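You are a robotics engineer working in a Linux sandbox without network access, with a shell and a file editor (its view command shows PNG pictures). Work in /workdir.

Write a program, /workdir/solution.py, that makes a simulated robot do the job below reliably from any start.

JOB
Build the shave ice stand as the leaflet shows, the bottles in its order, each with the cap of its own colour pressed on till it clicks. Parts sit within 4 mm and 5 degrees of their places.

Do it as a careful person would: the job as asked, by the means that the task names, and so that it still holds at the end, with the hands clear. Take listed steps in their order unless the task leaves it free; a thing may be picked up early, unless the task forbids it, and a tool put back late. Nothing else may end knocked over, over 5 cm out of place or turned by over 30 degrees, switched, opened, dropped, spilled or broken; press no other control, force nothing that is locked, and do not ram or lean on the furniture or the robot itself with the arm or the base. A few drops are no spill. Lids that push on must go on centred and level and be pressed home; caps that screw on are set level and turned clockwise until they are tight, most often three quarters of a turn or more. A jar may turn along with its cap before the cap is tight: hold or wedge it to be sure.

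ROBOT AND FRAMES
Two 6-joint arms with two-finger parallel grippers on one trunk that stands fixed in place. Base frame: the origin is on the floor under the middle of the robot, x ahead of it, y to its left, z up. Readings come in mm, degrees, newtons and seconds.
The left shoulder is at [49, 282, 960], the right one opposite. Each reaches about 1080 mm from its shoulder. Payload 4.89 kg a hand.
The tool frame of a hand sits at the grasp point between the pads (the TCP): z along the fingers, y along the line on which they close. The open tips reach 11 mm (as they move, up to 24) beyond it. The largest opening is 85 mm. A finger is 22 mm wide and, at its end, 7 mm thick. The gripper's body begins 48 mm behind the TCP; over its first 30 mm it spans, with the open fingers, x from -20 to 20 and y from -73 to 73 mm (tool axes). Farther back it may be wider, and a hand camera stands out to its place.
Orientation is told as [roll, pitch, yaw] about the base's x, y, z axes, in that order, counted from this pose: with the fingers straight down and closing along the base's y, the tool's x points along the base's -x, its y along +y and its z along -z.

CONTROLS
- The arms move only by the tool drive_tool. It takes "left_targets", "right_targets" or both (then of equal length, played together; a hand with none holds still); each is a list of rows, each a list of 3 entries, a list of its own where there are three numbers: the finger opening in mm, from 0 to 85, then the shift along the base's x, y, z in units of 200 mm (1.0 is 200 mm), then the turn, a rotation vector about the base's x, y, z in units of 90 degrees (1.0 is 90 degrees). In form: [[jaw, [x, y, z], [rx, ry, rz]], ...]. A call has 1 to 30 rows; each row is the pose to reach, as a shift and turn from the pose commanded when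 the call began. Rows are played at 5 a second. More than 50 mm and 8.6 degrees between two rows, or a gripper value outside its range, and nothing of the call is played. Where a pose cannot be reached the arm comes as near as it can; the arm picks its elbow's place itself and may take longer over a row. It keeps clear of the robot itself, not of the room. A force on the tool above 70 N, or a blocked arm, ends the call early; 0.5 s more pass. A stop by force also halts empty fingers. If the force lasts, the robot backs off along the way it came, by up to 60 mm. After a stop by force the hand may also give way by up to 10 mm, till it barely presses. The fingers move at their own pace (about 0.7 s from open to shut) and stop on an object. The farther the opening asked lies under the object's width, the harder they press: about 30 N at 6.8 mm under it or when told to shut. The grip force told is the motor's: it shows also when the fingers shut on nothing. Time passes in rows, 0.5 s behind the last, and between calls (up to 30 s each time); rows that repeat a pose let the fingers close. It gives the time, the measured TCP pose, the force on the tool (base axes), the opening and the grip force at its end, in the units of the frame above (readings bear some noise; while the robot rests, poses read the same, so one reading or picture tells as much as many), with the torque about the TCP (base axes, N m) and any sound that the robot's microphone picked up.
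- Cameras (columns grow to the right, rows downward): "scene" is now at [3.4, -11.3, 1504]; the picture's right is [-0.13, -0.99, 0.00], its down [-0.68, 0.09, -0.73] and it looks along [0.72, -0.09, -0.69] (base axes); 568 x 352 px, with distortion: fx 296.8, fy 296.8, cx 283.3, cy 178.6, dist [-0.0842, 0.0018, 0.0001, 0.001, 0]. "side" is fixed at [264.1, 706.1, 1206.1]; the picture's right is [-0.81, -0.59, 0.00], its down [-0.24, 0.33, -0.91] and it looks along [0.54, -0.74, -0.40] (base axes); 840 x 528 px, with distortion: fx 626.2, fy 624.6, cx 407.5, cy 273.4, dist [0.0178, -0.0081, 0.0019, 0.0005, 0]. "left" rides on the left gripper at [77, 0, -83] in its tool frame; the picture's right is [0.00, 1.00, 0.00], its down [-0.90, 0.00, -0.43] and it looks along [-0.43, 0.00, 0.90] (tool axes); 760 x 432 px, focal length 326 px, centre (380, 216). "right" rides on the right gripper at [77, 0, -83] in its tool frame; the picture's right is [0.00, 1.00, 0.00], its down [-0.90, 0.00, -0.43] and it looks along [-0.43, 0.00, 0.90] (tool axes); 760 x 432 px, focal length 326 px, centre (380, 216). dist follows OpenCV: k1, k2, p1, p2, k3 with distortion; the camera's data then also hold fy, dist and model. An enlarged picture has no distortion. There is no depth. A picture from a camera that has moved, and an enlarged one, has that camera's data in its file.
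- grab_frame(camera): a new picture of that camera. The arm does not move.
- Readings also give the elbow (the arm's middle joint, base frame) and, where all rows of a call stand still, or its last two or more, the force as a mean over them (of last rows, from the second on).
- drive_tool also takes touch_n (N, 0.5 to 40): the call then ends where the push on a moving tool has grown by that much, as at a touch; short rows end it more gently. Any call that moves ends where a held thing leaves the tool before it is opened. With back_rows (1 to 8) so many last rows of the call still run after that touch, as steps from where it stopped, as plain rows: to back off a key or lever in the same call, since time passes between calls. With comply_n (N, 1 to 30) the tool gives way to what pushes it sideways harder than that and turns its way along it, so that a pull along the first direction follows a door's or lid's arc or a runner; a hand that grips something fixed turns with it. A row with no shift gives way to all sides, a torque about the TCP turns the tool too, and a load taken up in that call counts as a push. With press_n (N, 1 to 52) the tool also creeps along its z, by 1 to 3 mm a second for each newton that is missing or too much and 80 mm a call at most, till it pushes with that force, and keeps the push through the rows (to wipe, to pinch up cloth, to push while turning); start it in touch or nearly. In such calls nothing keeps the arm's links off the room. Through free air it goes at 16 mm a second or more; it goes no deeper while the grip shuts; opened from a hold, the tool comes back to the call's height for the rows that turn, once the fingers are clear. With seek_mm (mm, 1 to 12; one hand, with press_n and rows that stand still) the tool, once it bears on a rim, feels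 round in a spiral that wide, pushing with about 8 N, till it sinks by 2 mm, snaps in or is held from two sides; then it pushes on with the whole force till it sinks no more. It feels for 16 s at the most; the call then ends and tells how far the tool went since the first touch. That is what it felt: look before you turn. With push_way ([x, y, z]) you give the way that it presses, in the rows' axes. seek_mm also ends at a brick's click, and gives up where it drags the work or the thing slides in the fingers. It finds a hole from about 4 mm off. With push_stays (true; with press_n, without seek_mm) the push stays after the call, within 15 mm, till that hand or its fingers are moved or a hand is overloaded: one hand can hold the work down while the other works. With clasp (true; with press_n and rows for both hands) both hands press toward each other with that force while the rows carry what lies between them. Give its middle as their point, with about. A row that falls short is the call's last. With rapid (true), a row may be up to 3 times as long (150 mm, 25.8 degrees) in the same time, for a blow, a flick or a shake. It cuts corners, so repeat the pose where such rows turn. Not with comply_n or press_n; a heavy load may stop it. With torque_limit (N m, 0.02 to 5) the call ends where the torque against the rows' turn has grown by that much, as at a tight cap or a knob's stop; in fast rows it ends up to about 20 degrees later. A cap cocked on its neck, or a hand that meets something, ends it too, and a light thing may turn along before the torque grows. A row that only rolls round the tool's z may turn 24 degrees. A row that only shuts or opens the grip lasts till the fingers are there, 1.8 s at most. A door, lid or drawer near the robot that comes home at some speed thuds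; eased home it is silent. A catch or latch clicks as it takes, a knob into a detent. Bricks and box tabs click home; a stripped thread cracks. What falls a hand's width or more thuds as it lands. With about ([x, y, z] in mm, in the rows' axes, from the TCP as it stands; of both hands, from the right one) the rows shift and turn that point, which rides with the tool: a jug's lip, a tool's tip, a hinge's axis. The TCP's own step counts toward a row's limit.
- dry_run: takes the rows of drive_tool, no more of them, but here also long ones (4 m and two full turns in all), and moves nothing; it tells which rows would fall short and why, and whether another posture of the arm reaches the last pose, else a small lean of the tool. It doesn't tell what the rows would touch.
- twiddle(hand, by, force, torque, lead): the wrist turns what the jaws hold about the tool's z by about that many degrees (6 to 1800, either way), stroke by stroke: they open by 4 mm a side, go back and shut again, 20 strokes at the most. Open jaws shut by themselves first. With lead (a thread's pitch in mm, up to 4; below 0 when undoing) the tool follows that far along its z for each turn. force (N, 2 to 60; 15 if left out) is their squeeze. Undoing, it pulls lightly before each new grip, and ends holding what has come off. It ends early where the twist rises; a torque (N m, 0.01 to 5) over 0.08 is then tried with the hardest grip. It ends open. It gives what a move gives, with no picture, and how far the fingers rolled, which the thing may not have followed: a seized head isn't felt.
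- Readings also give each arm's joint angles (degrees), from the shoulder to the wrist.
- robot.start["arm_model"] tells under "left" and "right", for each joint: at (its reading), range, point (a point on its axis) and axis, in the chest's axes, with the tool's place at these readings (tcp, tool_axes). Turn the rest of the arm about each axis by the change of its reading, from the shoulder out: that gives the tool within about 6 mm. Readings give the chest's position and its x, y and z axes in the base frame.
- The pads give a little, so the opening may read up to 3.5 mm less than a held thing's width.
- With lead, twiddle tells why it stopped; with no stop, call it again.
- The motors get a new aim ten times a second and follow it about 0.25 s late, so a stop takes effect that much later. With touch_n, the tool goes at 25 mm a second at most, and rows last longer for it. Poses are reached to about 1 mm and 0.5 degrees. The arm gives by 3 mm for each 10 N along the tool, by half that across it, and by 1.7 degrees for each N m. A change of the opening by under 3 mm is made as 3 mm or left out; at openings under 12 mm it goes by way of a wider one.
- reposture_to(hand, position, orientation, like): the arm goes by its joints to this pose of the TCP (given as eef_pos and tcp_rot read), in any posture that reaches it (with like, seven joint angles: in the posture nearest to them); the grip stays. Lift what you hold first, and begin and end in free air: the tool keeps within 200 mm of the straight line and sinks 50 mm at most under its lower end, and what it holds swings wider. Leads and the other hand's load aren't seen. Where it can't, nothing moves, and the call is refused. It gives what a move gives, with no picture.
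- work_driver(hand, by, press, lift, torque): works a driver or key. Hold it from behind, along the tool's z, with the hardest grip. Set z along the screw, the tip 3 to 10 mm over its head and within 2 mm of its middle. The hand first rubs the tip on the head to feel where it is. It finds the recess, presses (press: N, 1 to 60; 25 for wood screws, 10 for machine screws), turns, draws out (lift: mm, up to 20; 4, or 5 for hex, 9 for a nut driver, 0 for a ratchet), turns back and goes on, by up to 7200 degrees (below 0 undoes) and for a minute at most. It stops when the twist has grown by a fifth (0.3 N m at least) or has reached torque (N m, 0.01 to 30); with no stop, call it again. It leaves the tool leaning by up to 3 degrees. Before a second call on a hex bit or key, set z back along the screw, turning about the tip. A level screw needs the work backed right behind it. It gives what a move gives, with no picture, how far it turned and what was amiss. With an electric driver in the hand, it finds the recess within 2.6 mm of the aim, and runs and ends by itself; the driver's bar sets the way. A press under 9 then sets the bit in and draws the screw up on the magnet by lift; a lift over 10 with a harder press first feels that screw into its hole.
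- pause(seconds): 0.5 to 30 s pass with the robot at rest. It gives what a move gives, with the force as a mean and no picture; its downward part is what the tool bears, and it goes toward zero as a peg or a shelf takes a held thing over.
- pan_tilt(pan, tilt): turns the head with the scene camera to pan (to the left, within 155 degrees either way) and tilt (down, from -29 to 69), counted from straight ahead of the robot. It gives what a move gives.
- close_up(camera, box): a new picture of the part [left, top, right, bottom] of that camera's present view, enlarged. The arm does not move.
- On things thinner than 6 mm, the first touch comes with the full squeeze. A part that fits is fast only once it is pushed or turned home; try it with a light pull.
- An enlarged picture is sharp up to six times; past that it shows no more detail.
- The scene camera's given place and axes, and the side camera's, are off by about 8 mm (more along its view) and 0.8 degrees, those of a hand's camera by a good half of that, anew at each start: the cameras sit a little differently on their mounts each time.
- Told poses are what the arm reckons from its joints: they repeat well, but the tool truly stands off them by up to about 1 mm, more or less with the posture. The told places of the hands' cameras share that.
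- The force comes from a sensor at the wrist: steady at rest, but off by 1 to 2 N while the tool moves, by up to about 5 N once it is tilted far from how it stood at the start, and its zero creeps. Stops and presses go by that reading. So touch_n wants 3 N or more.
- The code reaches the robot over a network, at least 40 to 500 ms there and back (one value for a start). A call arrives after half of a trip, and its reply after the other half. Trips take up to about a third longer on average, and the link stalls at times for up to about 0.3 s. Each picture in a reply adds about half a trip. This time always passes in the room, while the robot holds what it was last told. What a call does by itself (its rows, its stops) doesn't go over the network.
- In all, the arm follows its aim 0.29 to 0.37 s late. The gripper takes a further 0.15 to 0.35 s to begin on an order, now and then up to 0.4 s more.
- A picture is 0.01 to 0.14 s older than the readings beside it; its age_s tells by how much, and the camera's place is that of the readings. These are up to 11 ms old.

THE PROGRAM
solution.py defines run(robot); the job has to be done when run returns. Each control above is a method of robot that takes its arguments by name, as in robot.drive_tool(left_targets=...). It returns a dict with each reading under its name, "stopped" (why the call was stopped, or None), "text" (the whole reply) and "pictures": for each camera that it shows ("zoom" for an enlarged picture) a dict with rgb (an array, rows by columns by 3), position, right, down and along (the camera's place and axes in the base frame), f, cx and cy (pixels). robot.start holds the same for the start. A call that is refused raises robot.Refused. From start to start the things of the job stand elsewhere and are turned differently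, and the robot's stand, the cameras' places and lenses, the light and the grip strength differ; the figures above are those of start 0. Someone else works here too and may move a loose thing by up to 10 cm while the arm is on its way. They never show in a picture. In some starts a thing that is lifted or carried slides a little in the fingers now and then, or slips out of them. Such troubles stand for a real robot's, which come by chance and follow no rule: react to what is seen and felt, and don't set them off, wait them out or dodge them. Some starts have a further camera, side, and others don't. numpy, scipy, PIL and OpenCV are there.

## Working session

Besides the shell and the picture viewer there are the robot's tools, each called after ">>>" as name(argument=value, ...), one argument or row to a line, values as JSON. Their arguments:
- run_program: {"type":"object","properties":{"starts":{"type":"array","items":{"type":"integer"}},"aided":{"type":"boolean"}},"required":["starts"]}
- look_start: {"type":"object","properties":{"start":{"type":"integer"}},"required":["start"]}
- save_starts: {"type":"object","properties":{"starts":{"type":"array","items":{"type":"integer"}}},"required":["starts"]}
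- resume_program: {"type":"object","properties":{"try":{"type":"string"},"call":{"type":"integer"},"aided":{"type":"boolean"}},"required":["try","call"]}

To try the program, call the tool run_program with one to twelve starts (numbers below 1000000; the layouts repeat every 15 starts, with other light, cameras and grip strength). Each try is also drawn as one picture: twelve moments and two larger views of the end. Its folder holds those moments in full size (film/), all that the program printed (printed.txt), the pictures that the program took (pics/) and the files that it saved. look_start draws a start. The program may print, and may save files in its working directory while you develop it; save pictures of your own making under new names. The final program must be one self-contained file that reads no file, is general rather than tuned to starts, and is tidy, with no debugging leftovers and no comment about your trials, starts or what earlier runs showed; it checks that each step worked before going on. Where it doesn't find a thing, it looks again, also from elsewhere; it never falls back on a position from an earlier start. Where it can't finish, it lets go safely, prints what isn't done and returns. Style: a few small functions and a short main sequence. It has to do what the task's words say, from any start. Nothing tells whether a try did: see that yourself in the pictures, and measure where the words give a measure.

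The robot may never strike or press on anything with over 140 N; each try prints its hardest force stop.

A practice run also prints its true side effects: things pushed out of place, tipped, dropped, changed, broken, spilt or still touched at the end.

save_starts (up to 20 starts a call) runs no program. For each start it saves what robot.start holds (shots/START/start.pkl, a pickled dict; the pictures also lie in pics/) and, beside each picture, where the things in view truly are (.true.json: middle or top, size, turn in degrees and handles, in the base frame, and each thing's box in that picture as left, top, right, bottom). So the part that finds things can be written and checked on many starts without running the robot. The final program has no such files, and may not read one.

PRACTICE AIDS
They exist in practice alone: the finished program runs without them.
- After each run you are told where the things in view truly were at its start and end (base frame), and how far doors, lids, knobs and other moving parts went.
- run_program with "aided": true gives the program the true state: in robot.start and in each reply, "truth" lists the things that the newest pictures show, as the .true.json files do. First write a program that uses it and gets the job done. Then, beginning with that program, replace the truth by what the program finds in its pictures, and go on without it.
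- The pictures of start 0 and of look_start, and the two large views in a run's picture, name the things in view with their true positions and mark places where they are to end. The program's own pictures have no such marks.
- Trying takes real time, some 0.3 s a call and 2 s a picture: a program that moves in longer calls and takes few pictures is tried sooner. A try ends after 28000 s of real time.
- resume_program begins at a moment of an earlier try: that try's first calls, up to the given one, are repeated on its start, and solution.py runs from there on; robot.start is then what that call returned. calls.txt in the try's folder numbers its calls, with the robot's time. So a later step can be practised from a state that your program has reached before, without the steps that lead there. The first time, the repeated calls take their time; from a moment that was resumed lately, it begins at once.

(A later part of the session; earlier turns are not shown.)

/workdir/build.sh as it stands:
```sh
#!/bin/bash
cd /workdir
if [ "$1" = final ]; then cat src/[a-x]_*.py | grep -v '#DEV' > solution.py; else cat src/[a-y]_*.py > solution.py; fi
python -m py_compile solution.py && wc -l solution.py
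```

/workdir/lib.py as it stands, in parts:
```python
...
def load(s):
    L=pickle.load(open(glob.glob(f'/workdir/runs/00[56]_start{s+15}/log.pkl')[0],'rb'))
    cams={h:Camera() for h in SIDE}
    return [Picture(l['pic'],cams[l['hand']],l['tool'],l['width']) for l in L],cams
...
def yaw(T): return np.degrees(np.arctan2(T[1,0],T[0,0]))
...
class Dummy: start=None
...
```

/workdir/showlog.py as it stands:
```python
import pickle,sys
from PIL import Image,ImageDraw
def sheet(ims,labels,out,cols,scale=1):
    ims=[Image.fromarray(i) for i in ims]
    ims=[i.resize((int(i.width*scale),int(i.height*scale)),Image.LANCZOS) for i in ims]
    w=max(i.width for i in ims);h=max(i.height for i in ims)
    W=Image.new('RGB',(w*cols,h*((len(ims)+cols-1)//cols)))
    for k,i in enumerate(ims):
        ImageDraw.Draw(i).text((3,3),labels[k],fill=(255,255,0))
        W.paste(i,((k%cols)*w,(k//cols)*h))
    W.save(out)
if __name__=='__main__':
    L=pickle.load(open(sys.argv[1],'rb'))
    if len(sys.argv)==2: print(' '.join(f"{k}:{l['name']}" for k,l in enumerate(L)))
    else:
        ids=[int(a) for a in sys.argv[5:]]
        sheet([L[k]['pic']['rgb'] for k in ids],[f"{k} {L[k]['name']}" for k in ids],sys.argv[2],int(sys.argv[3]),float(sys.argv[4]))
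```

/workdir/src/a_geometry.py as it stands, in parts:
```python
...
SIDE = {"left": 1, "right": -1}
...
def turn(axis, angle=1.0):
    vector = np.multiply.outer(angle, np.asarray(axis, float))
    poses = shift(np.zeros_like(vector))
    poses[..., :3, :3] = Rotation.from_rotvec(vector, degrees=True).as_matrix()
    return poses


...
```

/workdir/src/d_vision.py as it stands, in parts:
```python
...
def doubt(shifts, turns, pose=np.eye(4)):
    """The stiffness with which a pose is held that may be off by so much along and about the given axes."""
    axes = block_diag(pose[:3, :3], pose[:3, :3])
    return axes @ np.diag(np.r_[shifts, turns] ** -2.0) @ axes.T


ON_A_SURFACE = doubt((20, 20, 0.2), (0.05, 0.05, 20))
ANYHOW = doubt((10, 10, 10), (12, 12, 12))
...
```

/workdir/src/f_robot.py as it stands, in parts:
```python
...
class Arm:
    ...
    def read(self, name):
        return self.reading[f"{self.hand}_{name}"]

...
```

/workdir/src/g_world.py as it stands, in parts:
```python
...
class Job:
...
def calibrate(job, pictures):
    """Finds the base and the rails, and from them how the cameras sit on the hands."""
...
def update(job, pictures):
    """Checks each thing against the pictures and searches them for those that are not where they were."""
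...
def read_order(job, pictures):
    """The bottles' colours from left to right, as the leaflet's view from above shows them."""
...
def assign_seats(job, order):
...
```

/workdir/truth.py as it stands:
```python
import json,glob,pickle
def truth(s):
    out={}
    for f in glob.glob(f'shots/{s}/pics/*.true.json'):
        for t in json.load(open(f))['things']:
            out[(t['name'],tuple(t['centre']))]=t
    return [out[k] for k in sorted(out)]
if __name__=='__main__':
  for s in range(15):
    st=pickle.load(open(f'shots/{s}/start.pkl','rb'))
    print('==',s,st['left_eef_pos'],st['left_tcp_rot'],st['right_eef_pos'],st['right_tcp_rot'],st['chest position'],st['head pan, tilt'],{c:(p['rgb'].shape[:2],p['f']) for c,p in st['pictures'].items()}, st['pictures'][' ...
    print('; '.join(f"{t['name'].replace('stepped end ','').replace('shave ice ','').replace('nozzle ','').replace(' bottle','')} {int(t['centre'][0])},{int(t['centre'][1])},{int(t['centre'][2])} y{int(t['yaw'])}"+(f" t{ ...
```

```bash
    return shift(np.multiply(place, (1, side, 1))) @ turn(Z, side * heading) @ turn(Y, -tilt) @ turn(Z, side * spin) @ FINGERS_DOWN


class Arm:
    def __init__(self, robot, hand):
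        self.robot, self.hand, self.reading = robot, hand, robot.start
        self.jaw, self.camera, self.clicked = 85.0, Camera(), False
        self.held = None    # the part in the hand, with its pose in the tool frame

    def read(self, name):
        return self.reading[f"{self.hand}_{name}"]

    @property
    def pose(self):
        rotation = Rotation.from_euler("xyz", self.read("tcp_rot"), degrees=True)
        return shift(self.read("eef_pos")) @ turn(rotation.as_rotvec(degrees=True)) @ FINGERS_DOWN

    def above(self, tool):
        return self.pose[2, 3] - tool[2, 3]

    def look(self):
        data = self.robot.grab_frame(camera=self.hand)["pictures"][self.hand]
        keep(data, self)  #DEV
        return Picture(data, self.camera, self.pose, self.read("width"))

    def play(self, poses, **options):
        """Drives through the poses. Returns why the robot stopped, if it did."""
        start = self.pose
        for rows in np.array_split(poses, len(poses) // 29 + 1):
            targets = [[float(self.jaw), (offset / 200).tolist(), (rotation / 90).tolist()]
                       for offset, rotation in (difference(start, pose) for pose in rows)]
            try:
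                self.reading, start = self.robot.drive_tool(**{f"{self.hand}_targets": targets}, **options), rows[-1]
            except self.robot.Refused as refusal:
                raise Setback(f"a move was refused: {refusal}")
            trace(self, options)  #DEV
            self.clicked |= bool(re.search(r"heard:.*(snap|click)", self.reading["text"]))
            if self.held and (self.read("width") < self.jaw + 1 or "left the tool" in str(self.reading["stopped"])):
                self.held = None
                raise Setback("it slipped out of the fingers")
            if self.reading["stopped"]:
                return self.reading["stopped"]
        return None

    def glide(self, *targets, step=25.0, **options):
        """Goes straight to each target in turn."""
        poses = [self.pose]
        for target in targets:
            offset, rotation = difference(poses[-1], target)
            poses += list(line(poses[-1], target, int(max(norm(offset) / step, norm(rotation) / 5)) + 1))
        return self.play(poses[1:] + poses[-1:], **options)

    def swing(self, postures):
        """Follows a route of postures, starting and ending gently."""
        joints = np.vstack([np.linspace(a, b, 80) for a, b in zip(postures, postures[1:])])
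        poses = forward(self.hand, joints)[0]
        turns = Rotation.from_matrix(poses[1:, :3, :3] @ poses[:-1, :3, :3].transpose(0, 2, 1)).magnitude()
        effort = np.r_[0, np.cumsum(np.maximum(norm(np.diff(poses[:, :3, 3], axis=0), axis=1) / 40, np.degrees(turns) / 7.5))]
        count = int(effort[-1] * (1.2 if self.held else 1)) + 4
        speeds = np.minimum(np.minimum(np.arange(1, count + 1), np.arange(count, 0, -1)), 3)
        marks = np.r_[np.cumsum(speeds) / speeds.sum(), 1] * effort[-1]
        return self.play(forward(self.hand, np.transpose([np.interp(marks, effort, column) for column in joints.T]))[0])

    def set_jaw(self, opening):
        self.jaw = float(np.clip(opening, 0, 85))
        self.play([self.pose])

    def press(self, force, **options):
        self.play([self.pose] * 14, press_n=force, push_way=[0, 0, -1], **options)

    def let_go(self, opening, retreat):
        self.held = None
        self.set_jaw(opening)
        self.glide(shift(retreat * 0.1) @ self.pose, shift(retreat) @ self.pose, step=15)
E
sed -i 's/^import itertools$/import itertools\nimport re/' src/a_geometry.py
cat > src/g_world.py <<'E'


# ---------------------------------------------------------------- knowing what is where

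PARKED = (400, 560, 1100)
LOOKOUTS = [((620, 330, 1110), 0, 10), ((760, 420, 1060), 0, 0, -70), ((840, 330, 1040), 0, 8),
            ((760, 60, 1040), -25, 20), ((760, -20, 1020), -25, 5, 95)]
MORE_LOOKOUTS = [((600, 100, 1000), -20, 25), ((780, 560, 1040), 10, 10, 60), ((930, 420, 1020), 0, 25, 120),
                 ((940, 130, 1040), -20, 25, -110), ((860, 40, 1060), -25, 15, 150)]
STAND_DOUBT = doubt((2, 2, 0.7), (0.1, 0.1, 0.2))
SEATED_DOUBT = doubt((0.5, 0.5, 0.3), (0.2, 0.2, 0.2))
UNSEATED_DOUBT = doubt((2, 2, 3), (2, 2, 2))
DOUBTFUL = 0.35


class Job:
    def __init__(self, robot):
        self.arms = {hand: Arm(robot, hand) for hand in SIDE}
        self.base, self.leaflet, self.sign = Part(BASE, "teal"), Part(LEAFLET, "printed"), Part(SIGN, "brown")
        self.bottle_rail, self.cup_rail = Part(BOTTLE_RAIL, "tan"), Part(CUP_RAIL, "brown")
        self.bottles, self.caps = ([Part(kind, colour) for colour in FLAVOURS] for kind in (BOTTLE, CAP))
        self.cups, self.blocks = [Part(CUP, "pink") for _ in range(3)], [Part(BLOCK, "white") for _ in range(2)]
        self.things = [self.base, self.bottle_rail, self.cup_rail, self.leaflet, self.sign,
                       *self.bottles, *self.cups, *self.blocks, *self.caps]
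        self.steps = [self.blocks, [self.bottle_rail, self.cup_rail], self.bottles, self.caps, self.cups, [self.sign]]
        self.parts = [part for step in self.steps for part in step]
        self.ground = None    # the outline of the table as far as things have been seen on it

    def known(self, but=None):
        return [thing for thing in self.things if thing.pose is not None and thing is not but]

    def seated(self):
        return [part for part in self.parts if part.done]

    def loose(self):
        return [part for part in self.parts if part.pose is not None and not part.done]


def swing_to(job, arm, target):
    postures = route(arm.hand, arm.pose, target, max(arm.jaw, arm.read("width")), job.known(), arm.held)
    if postures is None:
        raise Setback("no free way")
    stopped = arm.swing(postures)
    if stopped or norm(arm.pose[:3, 3] - target[:3, 3]) > 8:
        raise Setback(f"stopped on the way: {stopped}")


def park(job, but=None):
    for arm in job.arms.values():
        rest = tool_pose(arm.hand, PARKED)
        if arm is not but and norm(arm.pose[:3, 3] - rest[:3, 3]) > 20:
            swing_to(job, arm, rest)


def travel(job, arm, target):
    """Takes the hand, and what it holds, to a pose by a free way. The other arm gets out of the way first."""
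    park(job, but=arm)
    swing_to(job, arm, target)


def tour(job, lookouts):
    pictures = []
    for arm in sorted(job.arms.values(), key=lambda arm: -arm.pose[0, 3]):
        for k, lookout in enumerate(lookouts):
            travel(job, arm, tool_pose(arm.hand, *lookout))
            if k == 0:
                arm.set_jaw(85)
            pictures.append(arm.look())
    return pictures


def calibrate(job, pictures):
    """Finds the base and the rails, and from them how the cameras sit on the hands."""
    for reaches in ((16, 12, 8, 5, 3), (4, 2.5, 1.5, 1, 1)):
        marks = [mark.at(find(mark, pictures, [])[1]) for mark in (job.base, job.bottle_rail, job.cup_rail)]
        marks = [mark for mark in marks if mark.pose is not None]
        fit({**dict.fromkeys(marks, ON_A_SURFACE), **{arm.camera: ON_A_MOUNT for arm in job.arms.values()}}, pictures, marks, reaches)
    note("cameras", [np.r_[difference(np.eye(4), arm.camera.pose)] for arm in job.arms.values()])  #DEV


def seat_of(part, near):
    return nearest_spin(part.kind, part.host.pose @ part.seat, near)


def sits(part, pose, within=3.2):
    """Whether this pose is the part's seat."""
    if part.host is None or part.host.pose is None:
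        return False
    seat = seat_of(part, pose)
    return norm(moved(pose, part.kind.middle) - moved(seat, part.kind.middle)) < within and norm(difference(seat, pose)[1]) < 1.3 * within


def settle(job):
    """Puts the stand level on the table again and each seated part within the play of its seat."""
    ahead = unit(job.base.pose[:3, 0] * (1, 1, 0))
    job.base.pose = frame(ahead, np.cross(Z, ahead), Z, [*job.base.pose[:2, 3], TABLE])
    for part in job.seated():
        seat = seat_of(part, part.pose)
        offset = (part.middle - moved(seat, part.kind.middle)) * (1, 1, 0)
        part.pose = shift(unit(offset) * min(norm(offset), 0.3 if part.kind is CAP else 1.2)) @ seat


def track_stand(job, pictures, scenery):
    fit({job.base: STAND_DOUBT, **dict.fromkeys(job.seated(), SEATED_DOUBT)}, pictures, scenery, (5, 3, 1.5, 1))
    settle(job)


def refined(job, part, pictures, freedom):
    """The belief in a part's pose, and that pose, once it is fitted to the pictures."""
    probe = part.at(part.pose)
    fit({probe: freedom}, pictures, job.known(part), (5, 3, 1.5, 1))
    return belief(probe, pictures, job.known(part)), probe.pose


def relocate(job, thing, pose):
    """Gives a thing a new pose, or none. What sits in the base goes along with it."""
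    for part in job.seated() if thing is job.base else ():
        part.pose = pose @ inv(thing.pose) @ part.pose
    thing.pose = pose
    thing.done = pose is not None and sits(thing, pose) and (thing.done or thing.kind is not CAP)


def update(job, pictures):
    """Checks each thing against the pictures and searches them for those that are not where they were."""
    if job.base.pose is not None:
        track_stand(job, pictures, job.known())
    suspects = [thing for thing in job.things if thing.pose is None]
    for thing in job.known(job.leaflet):
        if not (thing.kind is BLOCK and (job.cup_rail.done or job.bottle_rail.done)):
            in_seat = sits(thing, thing.pose, within=8)
            sure, pose = refined(job, thing, pictures, UNSEATED_DOUBT if in_seat else ON_A_SURFACE)
            note("  check", thing, round(sure, 2), (moved(pose, thing.kind.middle) - thing.middle).round(1), difference(nearest_spin(thing.kind, thing.pose, pose), pose)[1].round(1), thing.done)  #DEV
            if sure > (DOUBTFUL if in_seat else SURE):
                relocate(job, thing, pose)
            else:
                suspects.append(thing)
                thing.pose = thing.pose if thing.done or thing is job.base else None
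    for thing in sorted(suspects, key=job.things.index):
        sure, pose = find(thing, pictures, [] if thing is job.base else job.known(thing), thorough=True)
        if sure < SURE and thing.host and thing.host.pose is not None:
            sure, pose = best_fit(thing, [thing.host.pose @ thing.seat], pictures, job.known(thing), UNSEATED_DOUBT)
        if sure > SURE:
            relocate(job, thing, pose)
        note("  search", thing, round(sure, 2), None if pose is None else (moved(pose, thing.kind.middle).round(), pose[:3, 2].round(1)), thing.done)  #DEV
    if job.base.pose is not None:
        settle(job)
    for picture in pictures: show(picture, job.known())  #DEV


def review(job, pictures=None):
    """Looks the whole table over, and from further places if a thing is missing. Returns the pictures."""
    pictures = pictures or tour(job, LOOKOUTS)
    update(job, pictures)
    if len(job.known()) < len(job.things):
        pictures += tour(job, MORE_LOOKOUTS)
        update(job, pictures)
    return pictures


def read_order(job, pictures):
    """The bottles' colours from left to right, as the leaflet's view from above shows them."""
    dots = moved(job.leaflet.pose, LEAFLET_DOTS[:, None] + level(oval(3, 3, count=8), 0)[:, (0, 2, 1)])
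    votes = np.array([[tints_at(dot, colour, pictures, job.known()).sum() for colour in FLAVOURS] for dot in dots])
    note("votes", votes.round().astype(int).tolist())  #DEV
    places, order = linear_sum_assignment(-votes)
    if np.sum(votes[places, order] > 4) < 4:
        raise Setback("the leaflet can't be read")
    return order


def assign_seats(job, order):
    seats = [(job.cup_rail, job.base, (0, SOCKET_Y - PEG_Y, PLATE_TOP + LOW_STEP)),
             (job.bottle_rail, job.base, (0, SOCKET_Y + PEG_Y, PLATE_TOP + HIGH_STEP)), (job.sign, job.base, (0, SIGN_Y, PLATE_TOP))]
    seats += [(block, job.base, (x, SOCKET_Y, PLATE_TOP)) for block, x in zip(job.blocks, (-SOCKET_X, SOCKET_X))]
    seats += [(job.bottles[k], job.bottle_rail, ((place - 2) * BOTTLE_PITCH, 0, -HIGH_STEP)) for place, k in enumerate(order)]
    seats += [(cap, bottle, Z * (NECK_TOP - CAP_DEPTH)) for cap, bottle in zip(job.caps, job.bottles)]
    seats += [(cup, job.cup_rail, ((place - 1) * CUP_PITCH, 0, -LOW_STEP)) for place, cup in enumerate(job.cups)]
    for part, host, offset in seats:
        part.host, part.seat = host, shift(offset)


def survey(job):
    """Finds all things, reads the leaflet and gives each part its seat."""
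    pictures = tour(job, LOOKOUTS)
    calibrate(job, pictures)
    pictures = review(job, pictures)
    if job.base.pose is None or job.leaflet.pose is None:
        raise Setback("the base or the leaflet was not found")
    assign_seats(job, read_order(job, pictures))
    job.ground = cv2.convexHull(np.float32([thing.middle[:2] for thing in job.known()]))
E
git mv src/g_job.py src/h_job.py 2>/dev/null || mv src/g_job.py src/h_job.py
cat > src/h_job.py <<'E'


# ---------------------------------------------------------------- picking and placing

def confirm(job, part, pictures):
    """Fits a loose part to a close picture, or finds it there anew. Returns whether it was where it was thought."""
    sure, pose = refined(job, part, pictures, ON_A_SURFACE)
    pose = nearest_spin(part.kind, pose, part.pose)
    note("confirm", round(sure, 2), np.r_[difference(part.pose, pose)].round(1))  #DEV
    if sure < SURE:
        rival = find(part, pictures, job.known(part))
        note("  rival", round(rival[0], 2))  #DEV
        if rival[0] > max(SURE, sure + 0.1):
            sure, pose = rival
    stayed = sure > DOUBTFUL and norm(np.r_[difference(part.pose, pose)] * [1, 1, 1, 0.6, 0.6, 0.6]) < 6
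    part.pose = pose if sure > DOUBTFUL else None
    return stayed


def check_surroundings(job, part, pictures):
    """Makes sure that the part and its neighbours are where the plan took them to be."""
    for other in job.loose():
        if other is not part and norm(other.middle - part.middle) < 260:
            tints = skin_tints(other, pictures, job.known())
            if len(tints) > 20 and tints.mean() < 0.1 and edge_share(other, pictures, job.known()) < 0.4:
                note("gone?", other, len(tints), tints.mean())  #DEV
                job.shaken = True
    stayed = confirm(job, part, pictures)
    show(pictures[0], job.known())  #DEV
    if job.shaken or not stayed:
        job.shaken |= part.pose is None
        raise Setback("things are not where they were")


def reach_for(job, part, move):
    """Brings the open fingers round the part. Returns the tool pose there."""
    arm, planned = job.arms[move.hand], part.pose
    arm.jaw = move.grip.opening
    travel(job, arm, shift(move.approach) @ move.pick)
    check_surroundings(job, part, [arm.look()])
    tool = part.pose @ inv(planned) @ move.pick
    arm.glide(shift(move.approach) @ tool, tool, step=8, touch_n=6)
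    job.shaken = True
    if norm(arm.pose[:3, 3] - tool[:3, 3]) > 3.5:
        arm.glide(shift(move.approach) @ arm.pose)
        raise Setback("the hand met something")
    return tool


def pick_up(job, part, move):
    arm, grip = job.arms[move.hand], move.grip
    tool = reach_for(job, part, move)
    arm.set_jaw(12 if grip.cost >= LOOSE else grip.width - (4 if part.kind is CUP else 8))
    if arm.read("width") < arm.jaw + 1 or arm.read("width") > grip.width + 4:
        arm.let_go(grip.opening, move.approach)
        raise Setback("the grip missed")
    arm.held, part.pose = part.at(inv(grip.pose)), None
    rises = shift(np.outer([28, 45, 70], Z)) @ tool
    free = clearance(move.hand, inverse(move.hand, rises), grip.width, job.known(), arm.held) > 1.5
    arm.glide(rises[free.argmax()], step=10)


def measure_in_hand(job, arm, pictures):
    """Sees how the part now lies in the fingers; it may have slid or turned between the pads."""
    tool, best = arm.pose, (0.25, arm.held.pose)
    was = arm.held.pose  #DEV
    slides = [np.eye(4)] + [shift(10 * way) for way in (Z, X, -X, -Z)] + list(turn(Y, [-12, 12, -25, 25]))
    for k, slide in enumerate(slides):
        carried = arm.held.at(tool @ slide @ arm.held.pose)
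        fit({carried: doubt((3, 0.5, 3), (1, 5, 1), tool)}, pictures, job.known(), (6, 4, 2, 1, 0.7))
        best = max(best, (edge_share(carried, pictures, job.known()) - 0.1 * (k > 0), inv(tool) @ carried.pose), key=lambda match: match[0])
        if best[0] > 0.7:
            break
    arm.held.pose = nearest_spin(arm.held.kind, best[1], arm.held.pose)
    note("in hand", k, round(best[0], 2), np.r_[difference(was, arm.held.pose)].round(1))  #DEV
    return arm.held.at(tool @ arm.held.pose)


def aim(job, part, move):
    """The tool pose that puts the held part where the move is to end, from one picture of both."""
    arm = job.arms[move.hand]
    if move.grip.cost >= LOOSE:
        return move.place
    pictures = [arm.look()]
    carried = measure_in_hand(job, arm, pictures)
    goal = nearest_spin(part.kind, move.goal, carried.pose)
    if move.is_seat:
        was = part.host.pose  #DEV
        track_stand(job, pictures, job.known() + [carried])
        note("host", round(belief(part.host, pictures, job.known() + [carried]), 2), len(skin_tints(part.host, pictures, job.known() + [carried])), np.r_[difference(was, part.host.pose)].round(1))  #DEV
        goal = seat_of(part, carried.pose)
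    show(pictures[0], job.known() + [carried])  #DEV
    tool = goal @ inv(arm.held.pose)
    postures = inverse(arm.hand, line(arm.pose, tool, 6), slack=4)
    if clearance(arm.hand, postures, move.grip.width + 2, job.known()).min() < -0.5:
        raise Setback("it has slid too far in the fingers")
    return tool


def lower(arm, tool, entry):
    """Lowers the held part till it touches. Returns how far short of the tool pose that was."""
    if arm.above(tool) > entry + 4:
        arm.glide(shift(Z * max(arm.above(tool), entry + 10)) @ tool, shift(Z * (entry + 5)) @ tool)
    if arm.above(tool) < 12 or not arm.glide(shift(Z * max(entry - 10, 0)) @ tool, step=2, touch_n=5):
        arm.glide(shift(-3 * Z) @ tool, step=3, touch_n=5)
    note("short by", (arm.pose[:3, 3] - tool[:3, 3]).round(1))  #DEV
    return arm.above(tool)


def insert(job, part, move):
    """Puts the held part into its seat. Where it catches on a rim, it feels for the way in."""
    arm, entry = job.arms[move.hand], ENTRY[part.kind]
    for _ in range(3):
        tool = aim(job, part, move)
        tool = spoil(tool, part)  #DEV
        if lower(arm, tool, entry) < (5 if part.kind is CAP else 2.5):
            return
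        if part.kind is not CUP:
            arm.press(12, seek_mm=4)
            note("felt", (arm.pose[:3, 3] - tool[:3, 3]).round(1))  #DEV
            if 2.5 < arm.above(tool) < entry - 4:
                arm.glide(shift(-Z * (arm.above(tool) + 3)) @ arm.pose, step=3, touch_n=8)
        if arm.clicked or arm.above(aim(job, part, move)) < (5 if part.kind is CAP else 2.5):
            return
        arm.glide(shift(Z * (entry + 15 - arm.above(tool))) @ arm.pose, step=8)
    raise Setback("it doesn't go in")


def press_cap(arm, forces):
    for force in forces:
        if not arm.clicked:
            arm.press(force)
    return arm.clicked


def press_cap_from_above(job, cap, move):
    """Presses a cap that sits on its bottle with the fingers on either side of its nozzle."""
    arm = job.arms[move.hand]
    ends = moved(move.place, np.array([(x, 0, fingertips(NOZZLE_GAP)) for x in (-11, 11)]))
    contact = ends[0] + (ends[1] - ends[0]) * np.clip(0.5 + (ends[0, 2] - ends[1, 2]), 0, 1)
    tool = shift(moved(cap.pose, Z * CAP_SHOULDER) - contact) @ move.place
    arm.jaw = NOZZLE_GAP
    travel(job, arm, shift(40 * Z) @ tool)
    lower(arm, tool, 0)
    press_cap(arm, (35, 52))
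    arm.glide(shift(40 * Z) @ tool, shift(move.retreat) @ tool, step=15)


def put_down(job, part, move):
    arm = job.arms[move.hand]
    travel(job, arm, shift(Z * (ENTRY[part.kind] * move.is_seat + 15)) @ move.place)
    arm.clicked = False
    if move.is_seat:
        insert(job, part, move)
    else:
        lower(arm, aim(job, part, move), 0)
    pose = arm.pose @ arm.held.pose
    if move.is_seat and part.kind is CAP:
        press_cap(arm, (30, 45))
    arm.let_go(move.grip.opening, move.retreat)
    part.pose = seat_of(part, pose) if move.is_seat else nearest_spin(part.kind, move.goal, pose)
    pictures = [arm.look()]
    if move.is_seat:
        track_stand(job, pictures, job.known())
        sure, pose = refined(job, part, pictures, UNSEATED_DOUBT)
        note("after", round(sure, 2), (moved(pose, part.kind.middle) - moved(seat_of(part, pose), part.kind.middle)).round(1), difference(seat_of(part, pose), pose)[1].round(1), "clicked" * arm.clicked)  #DEV
        job.shaken = not (sure > DOUBTFUL and sits(part, pose, within=4))
        part.done = arm.clicked if part.kind is CAP else not job.shaken
        part.pose = part.pose if job.shaken else pose
        settle(job)
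    else:
        confirm(job, part, pictures)
        job.shaken = part.pose is None
    show(pictures[0], job.known())  #DEV


def free_hand(job, move):
    """After a setback, puts what the hand still holds back where it came from, and draws the hand back."""
    arm = job.arms[move.hand]
    with suppress(Setback):
        if arm.held:
            arm.glide(shift(20 * Z) @ arm.pose, step=10)
            travel(job, arm, shift(30 * Z) @ move.pick)
    with suppress(Setback):
        if arm.held:
            arm.glide(shift(Z * (TABLE - arm.pose[2, 3])) @ arm.pose, step=4, touch_n=4)
    if arm.jaw < move.grip.opening:
        arm.let_go(move.grip.opening, 70 * Z)


# ---------------------------------------------------------------- the job

def choose(job, parts):
    """The nearest of the parts that can be moved on, with its move; else a thing that is in the way of one."""
    parts = sorted((part for part in parts if part.pose is not None), key=lambda part: part.middle[0])
    for part in parts:
        move = next_move(part, job.ground, job.known(part))
        if move:
            return part, move
    for part in parts:
        others = [other for other in job.loose() if other is not part]
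        wanted = next_move(part, job.ground, [thing for thing in job.known(part) if thing not in others])
        for other in in_the_way(wanted, others) if wanted else ():
            move = next_move(other, job.ground, job.known(other), shun=part.middle)
            if move:
                return other, move
    return None, None


def carry_out(job, part, move):
    note("==", part, move.hand, move.grip.width, round(move.grip.cost, 1), "seat" if move.is_seat else "stop", angle_between(move.pick[:3, 2], -Z).round(), angle_between(move.place[:3, 2], -Z).round())  #DEV
    try:
        if part.kind is CAP and sits(part, part.pose, within=5):
            press_cap_from_above(job, part, move)
            part.done = True
        else:
            pick_up(job, part, move)
            put_down(job, part, move)
    except Setback as setback:
        print(f"{part}: {setback}")
        note("!!", setback)  #DEV
        free_hand(job, move)


def build(job):
    """Works through the leaflet's steps, and ends once a look at the whole table shows nothing left to do."""
    just_looked, idle = True, 0
    for _ in range(MOST_MOVES):
        snapshot(job)  #DEV
        waiting = next((parts for step in job.steps if (parts := [part for part in step if not part.done])), [])
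        part, move = (None, None) if job.shaken else choose(job, waiting)
        if move:
            carry_out(job, part, move)
            just_looked, idle = False, 0
        elif just_looked and (not waiting or idle > 1):
            return
        else:
            with suppress(Setback):
                review(job)
            job.shaken, just_looked, idle = False, True, idle + 1


def run(robot):
    job = Job(robot)
    for _ in range(3):
        if resume(job): break  #DEV
        with suppress(Setback):
            survey(job)
            break
    if job.ground is not None:
        build(job)
    with suppress(Setback):
        park(job)
    missing = [str(part) for part in job.parts if not part.done]
    print("Not done: " + ", ".join(missing) if missing else "The stand is built.")
E
python - <<'E'
def edit(p,pairs):
    s=open(p).read()
    for a,b in pairs:
        assert s.count(a)==1,(p,a,s.count(a))
        s=s.replace(a,b)
    open(p,'w').write(s)
edit('/workdir/src/a_geometry.py',[("from dataclasses","from contextlib import suppress\nfrom dataclasses")])
edit('/workdir/src/g_world.py',[("        self.ground = None    # the outline of the table as far as things have been seen on it\n","        self.ground = None    # the outline of the table as far as things have been seen on it\n        self.shaken = False    # whether things may have moved unseen\n")])
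edit('/workdir/src/h_job.py',[("picking and placing\n","picking and placing\n\nNOZZLE_GAP, CAP_SHOULDER = 13.0, 16.9\nMOST_MOVES = 90\n\n")])
E
cat > src/y_dev.py <<'E'


import pickle, time, os
LOG = open("notes.txt", "w", buffering=1)
COUNT = [0]
T0 = time.time()
RESUME = None
SPOIL = {}
EDIT = None
np.set_printoptions(precision=1, suppress=True, linewidth=200)


def note(*words):
    print(*words, file=LOG)


def trace(arm, options):
    COUNT[0] += 1
    r = arm.reading
    tail = [l for l in r["text"].split("\n") if not l.startswith(("left", "right", "chest", "head", "clock", "stopped in row"))]
    stop = (r["stopped"] or "").replace("the force on the tool changed by as much as was asked", "TOUCH").split("; the commanded")[0]
    note(f"   {COUNT[0]} t={r['clock']:.0f}/{time.time() - T0:.0f} {arm.hand[0]} {arm.pose[:3, 3]} F{np.array(arm.read('contact_force'))} w{arm.read('width')}/{arm.jaw:.0f} g{arm.read('grasp_force'):.0f}", list(options.values()) or "", stop, " | ".join(tail))


def keep(data, arm):
    COUNT[0] += 1
    data["number"] = COUNT[0]
    LAST[id(data["rgb"])] = COUNT[0]
    pickle.dump(dict(pic={k: v for k, v in data.items() if k != "rgb"}, hand=arm.hand, tool=arm.pose, width=arm.read("width"), mount=arm.camera.pose, gains=arm.camera.gains,
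                     held=arm.held and (arm.held.kind.name, arm.held.colour, arm.held.pose)), open(f"look{COUNT[0]:03d}.pkl", "wb"))


LAST = {}


def show(picture, parts):
    pickle.dump(([(p.kind.name, p.colour, p.pose, p.done) for p in parts], picture.camera.pose, picture.camera.gains), open(f"world{picture.number:03d}.pkl", "wb"))
    note("   pic", picture.number)


def snapshot(job):
    index = lambda thing: None if thing is None else job.things.index(thing)
    pickle.dump(dict(things=[(t.pose, index(t.host), t.seat, t.done) for t in job.things], ground=job.ground, shaken=job.shaken, count=COUNT[0],
                     arms={h: (a.jaw, a.camera.pose, a.camera.gains) for h, a in job.arms.items()}), open(f"state{COUNT[0]:03d}.pkl", "wb"))


def resume(job):
    if not RESUME:
        return False
    state = pickle.loads(bytes.fromhex(RESUME))
    for t, (t.pose, host, t.seat, t.done) in zip(job.things, state["things"]):
        t.host = None if host is None else job.things[host]
    job.ground, job.shaken, COUNT[0] = state["ground"], state["shaken"], state["count"]
    for h, a in job.arms.items():
        a.jaw, a.camera.pose, a.camera.gains = state["arms"][h]
    if EDIT:
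        EDIT(job)
    return True


def spoil(tool, part):
    offsets = SPOIL.get(part.kind.name)
    if offsets:
        note("spoiled by", offsets[0])
        return shift([*offsets.pop(0), 0]) @ tool
    return tool
E
python - <<'E'
p='/workdir/src/d_vision.py';s=open(p).read()
s=s.replace("        self.blurred, self.tints = {}, {}\n","        self.blurred, self.tints = {}, {}\n        self.number = data.get(\"number\")  #DEV\n");open(p,'w').write(s)
E
cat > t7.py <<'E'
from lib import *
tilt=lambda T:int(round(angle_between(T[:3,2],-Z)))
def dry(job,tag):
    t=time.time();out=[]
    for n in range(45):
        waiting=next((parts for step in job.steps if (parts:=[p for p in step if not p.done])),[])
        if not waiting:break
        p,m=choose(job,waiting)
        if m is None:
            out.append(f'STUCK {[(str(p),p.middle[:2].round()) for p in waiting]}')
            for p in waiting:p.pose,p.done=p.host.pose@p.seat,True
            continue
        out.append(f"{'' if p in waiting else 'ASIDE '}{p.kind.name[:3]} {m.hand[0].upper()}{m.grip.width:.0f}:{tilt(m.pick)}>{tilt(m.place)}"+(f'c{m.grip.cost:.1f}' if m.grip.cost>1.4 else '')+('' if m.is_seat else '~'))
        p.pose,p.done=m.goal,m.is_seat
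    print(tag,round(time.time()-t),len(out),'|'.join(out),flush=True)
if __name__=='__main__':
    for s in map(int,sys.argv[1:]): dry(job_of(s),s)
E
cat >> lib.py <<'E'
def note(*a): VERBOSE[0] and print(*a)
VERBOSE=[1]
def show(*a): pass
class Dummy: start=None
def job_of(s):
    job=Job(Dummy());W=world(s)
    for t in job.things:
        w=[p for p in W if p.kind is t.kind and p.colour==t.colour][0];W.remove(w);t.pose=w.pose
    assign_seats(job,range(5));job.ground=cv2.convexHull(np.float32([t.middle[:2] for t in job.things]))
    return job
E
./build.sh && (python t7.py 0 1 2 3 4 5 6 7 > v/p1.txt 2>&1 & python t7.py 8 9 10 11 12 13 14 > v/p2.txt 2>&1; wait; cat v/p1.txt v/p2.txt)
```

```text
1634 solution.py
0 22 20 end R18:0>0|end R18:20>20|fiv R54:0>0|STUCK [('brown three-hole rail', array([ 680., -300.]))]|bot L38:30>30|bot L38:20>20|bot L19:40>40|bot L19:30>30|bot L19:40>40|cap L26:54>60|cap L26:54>60|cap L26:44>70|cap L26:15>6~|cap R26:54>60|cap L26:44>70|cup R58:0>0|cup R58:10>10|ASIDE sig R7:0>0~|cup R58:50>50|sig R7:40>40
1 23 20 end R18:10>10|ASIDE sig R7:10>10~|end R66:30>30c1.5|thr R54:0>0|fiv R54:0>0|bot L38:10>10|bot L38:20>20|bot R38:10>10|bot L38:20>20|bot L19:40>40|cap L26:44>70|cap L26:54>60|cap L26:54>60|cap L26:54>60|cap L41:38>38c10.3~|cap L26:54>60|cup R58:0>0|cup R58:10>10|cup R58:20>20|sig R12:40>40c2.0
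2 21 19 end R66:10>10c1.5|end R18:20>20|thr R54:20>20|fiv R54:0>0|bot L38:0>0|bot L38:20>20|bot L38:10>10|bot L38:10>10|bot L38:20>20|cap L26:44>70|cap L26:44>70|cap L26:54>60|cap L26:54>60|cap L26:15>6~|cap L26:54>60|cup R58:10>10|cup R58:20>20|cup R58:20>20|sig R7:20>20
3 21 20 end R18:0>0~|end R18:30>30|end R18:10>10|thr R54:0>0|fiv R54:20>20|bot L38:20>20|bot L38:40>40|bot L38:20>20|bot L38:20>20|bot L19:30>30|cap L26:44>70|cap L26:54>60|cap L26:54>60|cap L26:44>70|cap L41:48>48c10.3~|cap L26:54>60|cup R58:0>0|cup R58:10>10|cup R58:30>30|sig R12:40>40c2.0
4 19 19 end R18:0>0|end R18:20>20|fiv R54:10>10|STUCK [('brown three-hole rail', array([ 700., -295.]))]|bot L38:30>30|bot R38:20>20|bot L38:20>20|bot L38:20>20|bot L19:30>30|cap L26:44>70|cap L26:54>60|cap L26:6>6~|cap L26:54>60|cap L26:54>60|cap L26:54>60|cup R58:0>0|cup R58:10>10|cup R58:40>40|sig R12:40>40c2.0
5 35 20 end R18:0>0|end R18:10>10|thr R54:0>0|fiv R54:0>0|bot L38:20>20|bot R38:10>10|bot L38:20>20|bot L38:10>10|bot L19:40>40|cap L26:54>60|cap L26:10>10|cap L26:54>60|cap L26:6>6~|cap R26:54>60|cap L41:48>48c10.3~|cap R26:54>60|cup R58:0>0|cup R58:10>10|cup R58:40>40|sig R12:40>40c2.0
6 21 20 end R18:20>20|end R18:0>0|fiv R54:10>10|STUCK [('brown three-hole rail', array([ 677., -257.]))]|bot R38:40>40|bot R38:20>20|bot L38:10>10|bot L19:40>40|bot L38:30>30|cap L26:54>60|cap R26:44>70|cap L26:44>70|cap L26:34>80|cap L26:6>6~|cap R26:44>70|cup R58:0>0|cup R58:10>10|ASIDE sig R7:40>40~|cup R58:40>40|sig R7:40>40
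7 35 20 end R18:10>10|end R18:0>0|thr R54:0>0|fiv R54:0>0|bot L38:20>20|bot R38:10>10|bot L38:10>10|bot R38:20>20|bot L19:40>40|cap L26:44>70|cap L26:44>70|cap R26:44>70|cap L26:6>6~|cap R26:54>60|cap L26:20>14~|cap R26:54>60|cup R58:0>0|cup R58:0>0|cup R58:40>40|sig R12:40>40c2.0
8 22 19 end R66:0>0c1.5|end R18:10>10|thr R54:0>0|fiv R54:0>0|bot L38:10>10|bot L38:20>20|bot L38:30>30|bot L19:30>30|bot L38:30>30|cap L26:54>60|cap L26:54>60|cap L26:44>70|cap L26:4>4~|cap R26:54>60|cap L26:44>70|cup R58:0>0|cup R58:10>10|cup R58:40>40|sig R12:40>40c2.0
9 36 22 end R18:20>20|end R18:0>0|fiv R54:0>0|STUCK [('brown three-hole rail', array([ 698., -244.]))]|bot L38:10>10|bot L38:10>10|bot L38:20>20|bot L19:30>30|bot L38:10>10|cap R26:54>60|cap L26:6>6~|cap R26:44>70|cap L26:54>60|cap L26:44>70|cap L26:36>36~|cap R26:44>70|cup R58:20>20|cup R58:20>20|ASIDE sig R12:40>40c2.0~|cup R58:50>50~|cup R58:10>10|sig R7:0>0
10 38 21 end R18:20>20|ASIDE sig R12:40>40c2.0~|end R66:40>40c1.5|thr R54:0>0|fiv R54:10>10|bot L38:10>10|bot L38:0>0|bot L38:20>20|bot L38:10>10|bot L38:20>20|cap L26:54>60|cap L26:44>70|cap L26:44>70|cap L26:6>6~|cap R26:54>60|cap L36:40>40c9.0~|cap L26:54>60|cup R58:20>20|cup R58:10>10|cup R58:10>10|sig R7:50>50
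11 32 20 end R18:20>20~|end R18:0>0|end R18:20>20|thr R54:0>0|fiv R54:10>10|bot R38:20>20|bot L38:20>20|bot L38:20>20|bot L19:40>40|bot L38:40>40|cap R26:54>60|cap R26:44>70|cap L26:54>60|cap L26:54>60|cap L26:6>6~|cap R26:54>60|cup R58:0>0|cup R58:10>10|cup R58:40>40|sig R12:40>40c2.0
12 43 21 end R18:0>0|end R18:10>10|thr R54:0>0|fiv R54:0>0|bot L38:10>10|bot L38:20>20|bot L38:40>40|bot L38:30>30|bot L19:30>30|cap L26:44>70|cap R26:44>70|cap L26:6>6~|cap R26:54>60|cap L26:14>4~|cap R26:54>60|cap L36:30>30c9.0~|cap L26:54>60|cup R58:0>0|cup R58:0>0|cup R58:10>10|sig R12:40>40c2.0
13 20 19 end R18:0>0|end R18:20>20|thr R54:0>0|fiv R54:10>10|bot L38:20>20|bot L19:30>30|bot L19:40>40|bot L38:20>20|bot L19:50>50|cap L26:54>60|cap R26:44>70|cap L26:54>60|cap L26:54>60|cap L26:6>6~|cap R26:54>60|cup R58:0>0|cup R58:10>10|cup R58:40>40|sig R12:40>40c2.0
14 34 20 end R18:0>0|end R18:30>30|fiv R54:10>10|STUCK [('brown three-hole rail', array([ 686., -219.]))]|bot L38:20>20|bot L38:10>10|bot L19:30>30|bot L19:30>30|bot L38:20>20|cap L26:54>60|cap L26:54>60|cap L26:44>70|cap L26:20>14~|cap L26:54>60|cap L36:40>40c9.0~|cap R26:54>60|cup R58:0>0|cup R58:10>10|cup R58:10>10|sig R7:50>50
```

```bash
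cd /workdir && sed -i 's/self.steps = \[self.blocks, \[self.bottle_rail, self.cup_rail\],/self.steps = [self.blocks, [self.cup_rail], [self.bottle_rail],/; s/(job.cup_rail.done or job.bottle_rail.done)/job.cup_rail.done/' src/g_world.py && ./build.sh && export OMP_NUM_THREADS=1 OPENBLAS_NUM_THREADS=1 && cat > t11.py <<'E'
from lib import *
for s in map(int,sys.argv[1:]):
    pics,cams=load(s);job=Job(Dummy())
    for h in SIDE: job.arms[h].camera=cams[h]
    t=time.time();calibrate(job,pics);print('cal',time.time()-t);update(job,pics);print('upd',time.time()-t);assign_seats(job,read_order(job,pics));update(job,pics);print(time.time()-t, yaw(job.sign.pose))
E
python t11.py 4 | cut -c1-150
```

```text
1634 solution.py
cameras [array([ 4.97, -1.87,  3.69,  0.22,  0.34, -0.6 ]), array([-1.55, -4.25, -5.34, -0.28,  0.32,  0.22])]
cal 16.73309826850891
  search teal base 0.86 (array([883., -93., 753.]), array([0., 0., 1.])) False
  search tan five-hole rail 0.91 (array([693.,  95., 743.]), array([0., 0., 1.])) False
  search brown three-hole rail 0.94 (array([ 700., -295.,  744.]), array([0., 0., 1.])) False
  search printed leaflet 0.68 (array([1163.,  -70.,  836.]), array([ 0.5, -0. ,  0.9])) False
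  search brown sign 0.93 (array([ 957., -375.,  832.]), array([-0.,  0.,  1.])) False
  search red bottle 0.86 (array([820., 206., 795.]), array([-0., -0.,  1.])) False
  search orange bottle 0.85 (array([962., 381., 795.]), array([-0., -0.,  1.])) False
  search yellow bottle 0.81 (array([751., 337., 795.]), array([-0.,  0.,  1.])) False
  search green bottle 0.75 (array([838., 276., 795.]), array([-0., -0.,  1.])) False
  search blue bottle 0.84 (array([924., 187., 795.]), array([-0., -0.,  1.])) False
  search pink cup 0.85 (array([ 880., -628.,  769.]), array([-0., -0.,  1.])) False
  search pink cup 0.83 (array([1093., -472.,  769.]), array([ 0., -0.,  1.])) False
  search pink cup 0.79 (array([ 821., -435.,  769.]), array([-0., -0.,  1.])) False
  search white end block 0.94 (array([ 713., -561.,  769.]), array([-0., -0.,  1.])) False
  search white end block 0.91 (array([ 823., -320.,  769.]), array([0., 0., 1.])) False
  search red cap 0.72 (array([772., 280., 748.]), array([ 0. ,  0.9, -0.4])) False
  search orange cap 0.7 (array([690., 365., 750.]), array([ 0.7, -0.6, -0.4])) False
  search yellow cap 0.67 (array([968., 269., 750.]), array([-0.2,  0.9, -0.4])) False
  search green cap 0.83 (array([831., 126., 750.]), array([-0.8, -0.5, -0.4])) False
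  search blue cap 0.76 (array([877., 366., 750.]), array([-0.5,  0.8, -0.4])) False
upd 56.54322838783264
votes [[46, 1, 0, 0, 0], [0, 44, 0, 0, 0], [0, 0, 54, 0, 0], [0, 0, 0, 48, 0], [0, 0, 0, 0, 45]]
  check teal base 0.86 [ 0.   0.  -0.5] [-0.1  0.1  0. ] False
  check tan five-hole rail 0.91 [ 0.   0.  -0.3] [-0. -0. -0.] False
  check brown three-hole rail 0.95 [ 0.  -0.1 -0.4] [-0.  0.  0.] False
  check brown sign 0.94 [ 0.1 -0.  -0.2] [-0.  -0.1  0.1] False
  check red bottle 0.86 [ 0.   0.  -0.1] [-0.  -0.1 -0. ] False
  check orange bottle 0.86 [ 0.  -0.  -0.1] [ 0. -0. -0.] False
  check yellow bottle 0.82 [ 0.   0.  -0.1] [-0. -0. -0.] False
  check green bottle 0.75 [ 0.1  0.  -0.2] [ 0. -0.  0.] False
  check blue bottle 0.85 [ 0.1  0.  -0.3] [-0.  -0.1  0. ] False
  check pink cup 0.86 [ 0.  -0.1 -0.1] [ 0. -0. -0.] False
  check pink cup 0.83 [ 0.   0.  -0.1] [ 0.  0. -0.] False
  check pink cup 0.8 [ 0.  -0.  -0.2] [ 0. -0. -0.] False
  check white end block 0.93 [ 0.  -0.  -0.1] [ 0. -0.  0.] False
  check white end block 0.91 [ 0.  -0.  -0.2] [-0. -0. -0.] False
  check red cap 0.76 [-0.1  0.   0. ] [0.  0.1 0.2] False
  check orange cap 0.71 [ 0.  -0.  -0.2] [-0.  0. -0.] False
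  check yellow cap 0.67 [ 0.1 -0.  -0.1] [ 0.  -0.  -0.1] False
  check green cap 0.84 [ 0.2  0.1 -0.4] [-0.1 -0.   0.2] False
  check blue cap 0.78 [ 0.1  0.  -0.2] [ 0.  -0.  -0.1] False
61.66446280479431 -92.12277320510297
```

```bash
cd /workdir && cat > ed.py <<'E'
def edit(p,*pairs):
    p='/workdir/src/'+p;s=open(p).read()
    for a,b in pairs:
        assert s.count(a)==1,(p,a,s.count(a))
        s=s.replace(a,b)
    open(p,'w').write(s)
E
python - <<'E'
from ed import edit
edit('d_vision.py',("doubt((20, 20, 0.2), (0.05, 0.05, 20))","doubt((20, 20, 0.02), (0.01, 0.01, 20))"))
edit('g_world.py',("doubt((2, 2, 0.7), (0.1, 0.1, 0.2))","doubt((1.5, 1.5, 0.15), (0.02, 0.02, 0.08))"),("doubt((0.5, 0.5, 0.3), (0.2, 0.2, 0.2))","doubt((0.15, 0.15, 0.05), (0.05, 0.05, 0.05))"),
 ("doubt((2, 2, 3), (2, 2, 2))","doubt((0.6, 0.6, 2), (1.5, 1.5, 1.5))"))
edit('h_job.py',("doubt((3, 0.5, 3), (1, 5, 1), tool)","doubt((3, 0.5, 0.3), (0.3, 4, 0.3), tool @ turn(Y, -38))"))
E
./build.sh; export OMP_NUM_THREADS=1 OPENBLAS_NUM_THREADS=1; python t11.py 4 | cut -c1-110 | head -24
```

```text
1634 solution.py
cameras [array([ 3.91, -2.6 ,  4.9 ,  0.24,  0.5 , -0.57]), array([-4.05, -3.9 , -3.85, -0.14,  0.63,  0.4 ])]
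cal 17.344616889953613
  search teal base 0.84 (array([884., -93., 750.]), array([0., 0., 1.])) False
  search tan five-hole rail 0.76 (array([693.,  94., 745.]), array([-0.,  0.,  1.])) False
  search brown three-hole rail 0.75 (array([ 699., -295.,  745.]), array([0., 0., 1.])) False
  search printed leaflet 0.64 (array([1162.,  -69.,  836.]), array([ 0.5, -0. ,  0.9])) False
  search brown sign 0.7 (array([ 955., -375.,  833.]), array([-0., -0.,  1.])) False
  search red bottle 0.75 (array([820., 206., 795.]), array([-0.,  0.,  1.])) False
  search orange bottle 0.8 (array([962., 381., 795.]), array([-0., -0.,  1.])) False
  search yellow bottle 0.77 (array([751., 336., 795.]), array([-0., -0.,  1.])) False
  search green bottle 0.66 (array([838., 275., 795.]), array([-0., -0.,  1.])) False
  search blue bottle 0.71 (array([924., 187., 795.]), array([-0., -0.,  1.])) False
  search pink cup 0.78 (array([ 821., -435.,  766.]), array([-0., -0.,  1.])) False
  search pink cup 0.71 (array([1090., -472.,  769.]), array([ 0., -0.,  1.])) False
  search pink cup 0.75 (array([ 880., -628.,  766.]), array([-0., -0.,  1.])) False
  search white end block 0.79 (array([ 712., -561.,  769.]), array([-0.,  0.,  1.])) False
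  search white end block 0.68 (array([ 823., -321.,  769.]), array([-0., -0.,  1.])) False
  search red cap 0.7 (array([772., 280., 748.]), array([-0. ,  0.9, -0.4])) False
  search orange cap 0.76 (array([690., 365., 748.]), array([ 0.7, -0.6, -0.4])) False
  search yellow cap 0.63 (array([969., 269., 748.]), array([-0.3,  0.9, -0.4])) False
  search green cap 0.73 (array([830., 125., 750.]), array([-0.8, -0.5, -0.4])) False
  search blue cap 0.71 (array([877., 366., 750.]), array([-0.5,  0.8, -0.4])) False
upd 99.67403531074524
votes [[37, 3, 0, 0, 0], [0, 42, 0, 0, 0], [0, 0, 53, 0, 0], [0, 0, 0, 47, 0], [0, 0, 0, 0, 41]]
```

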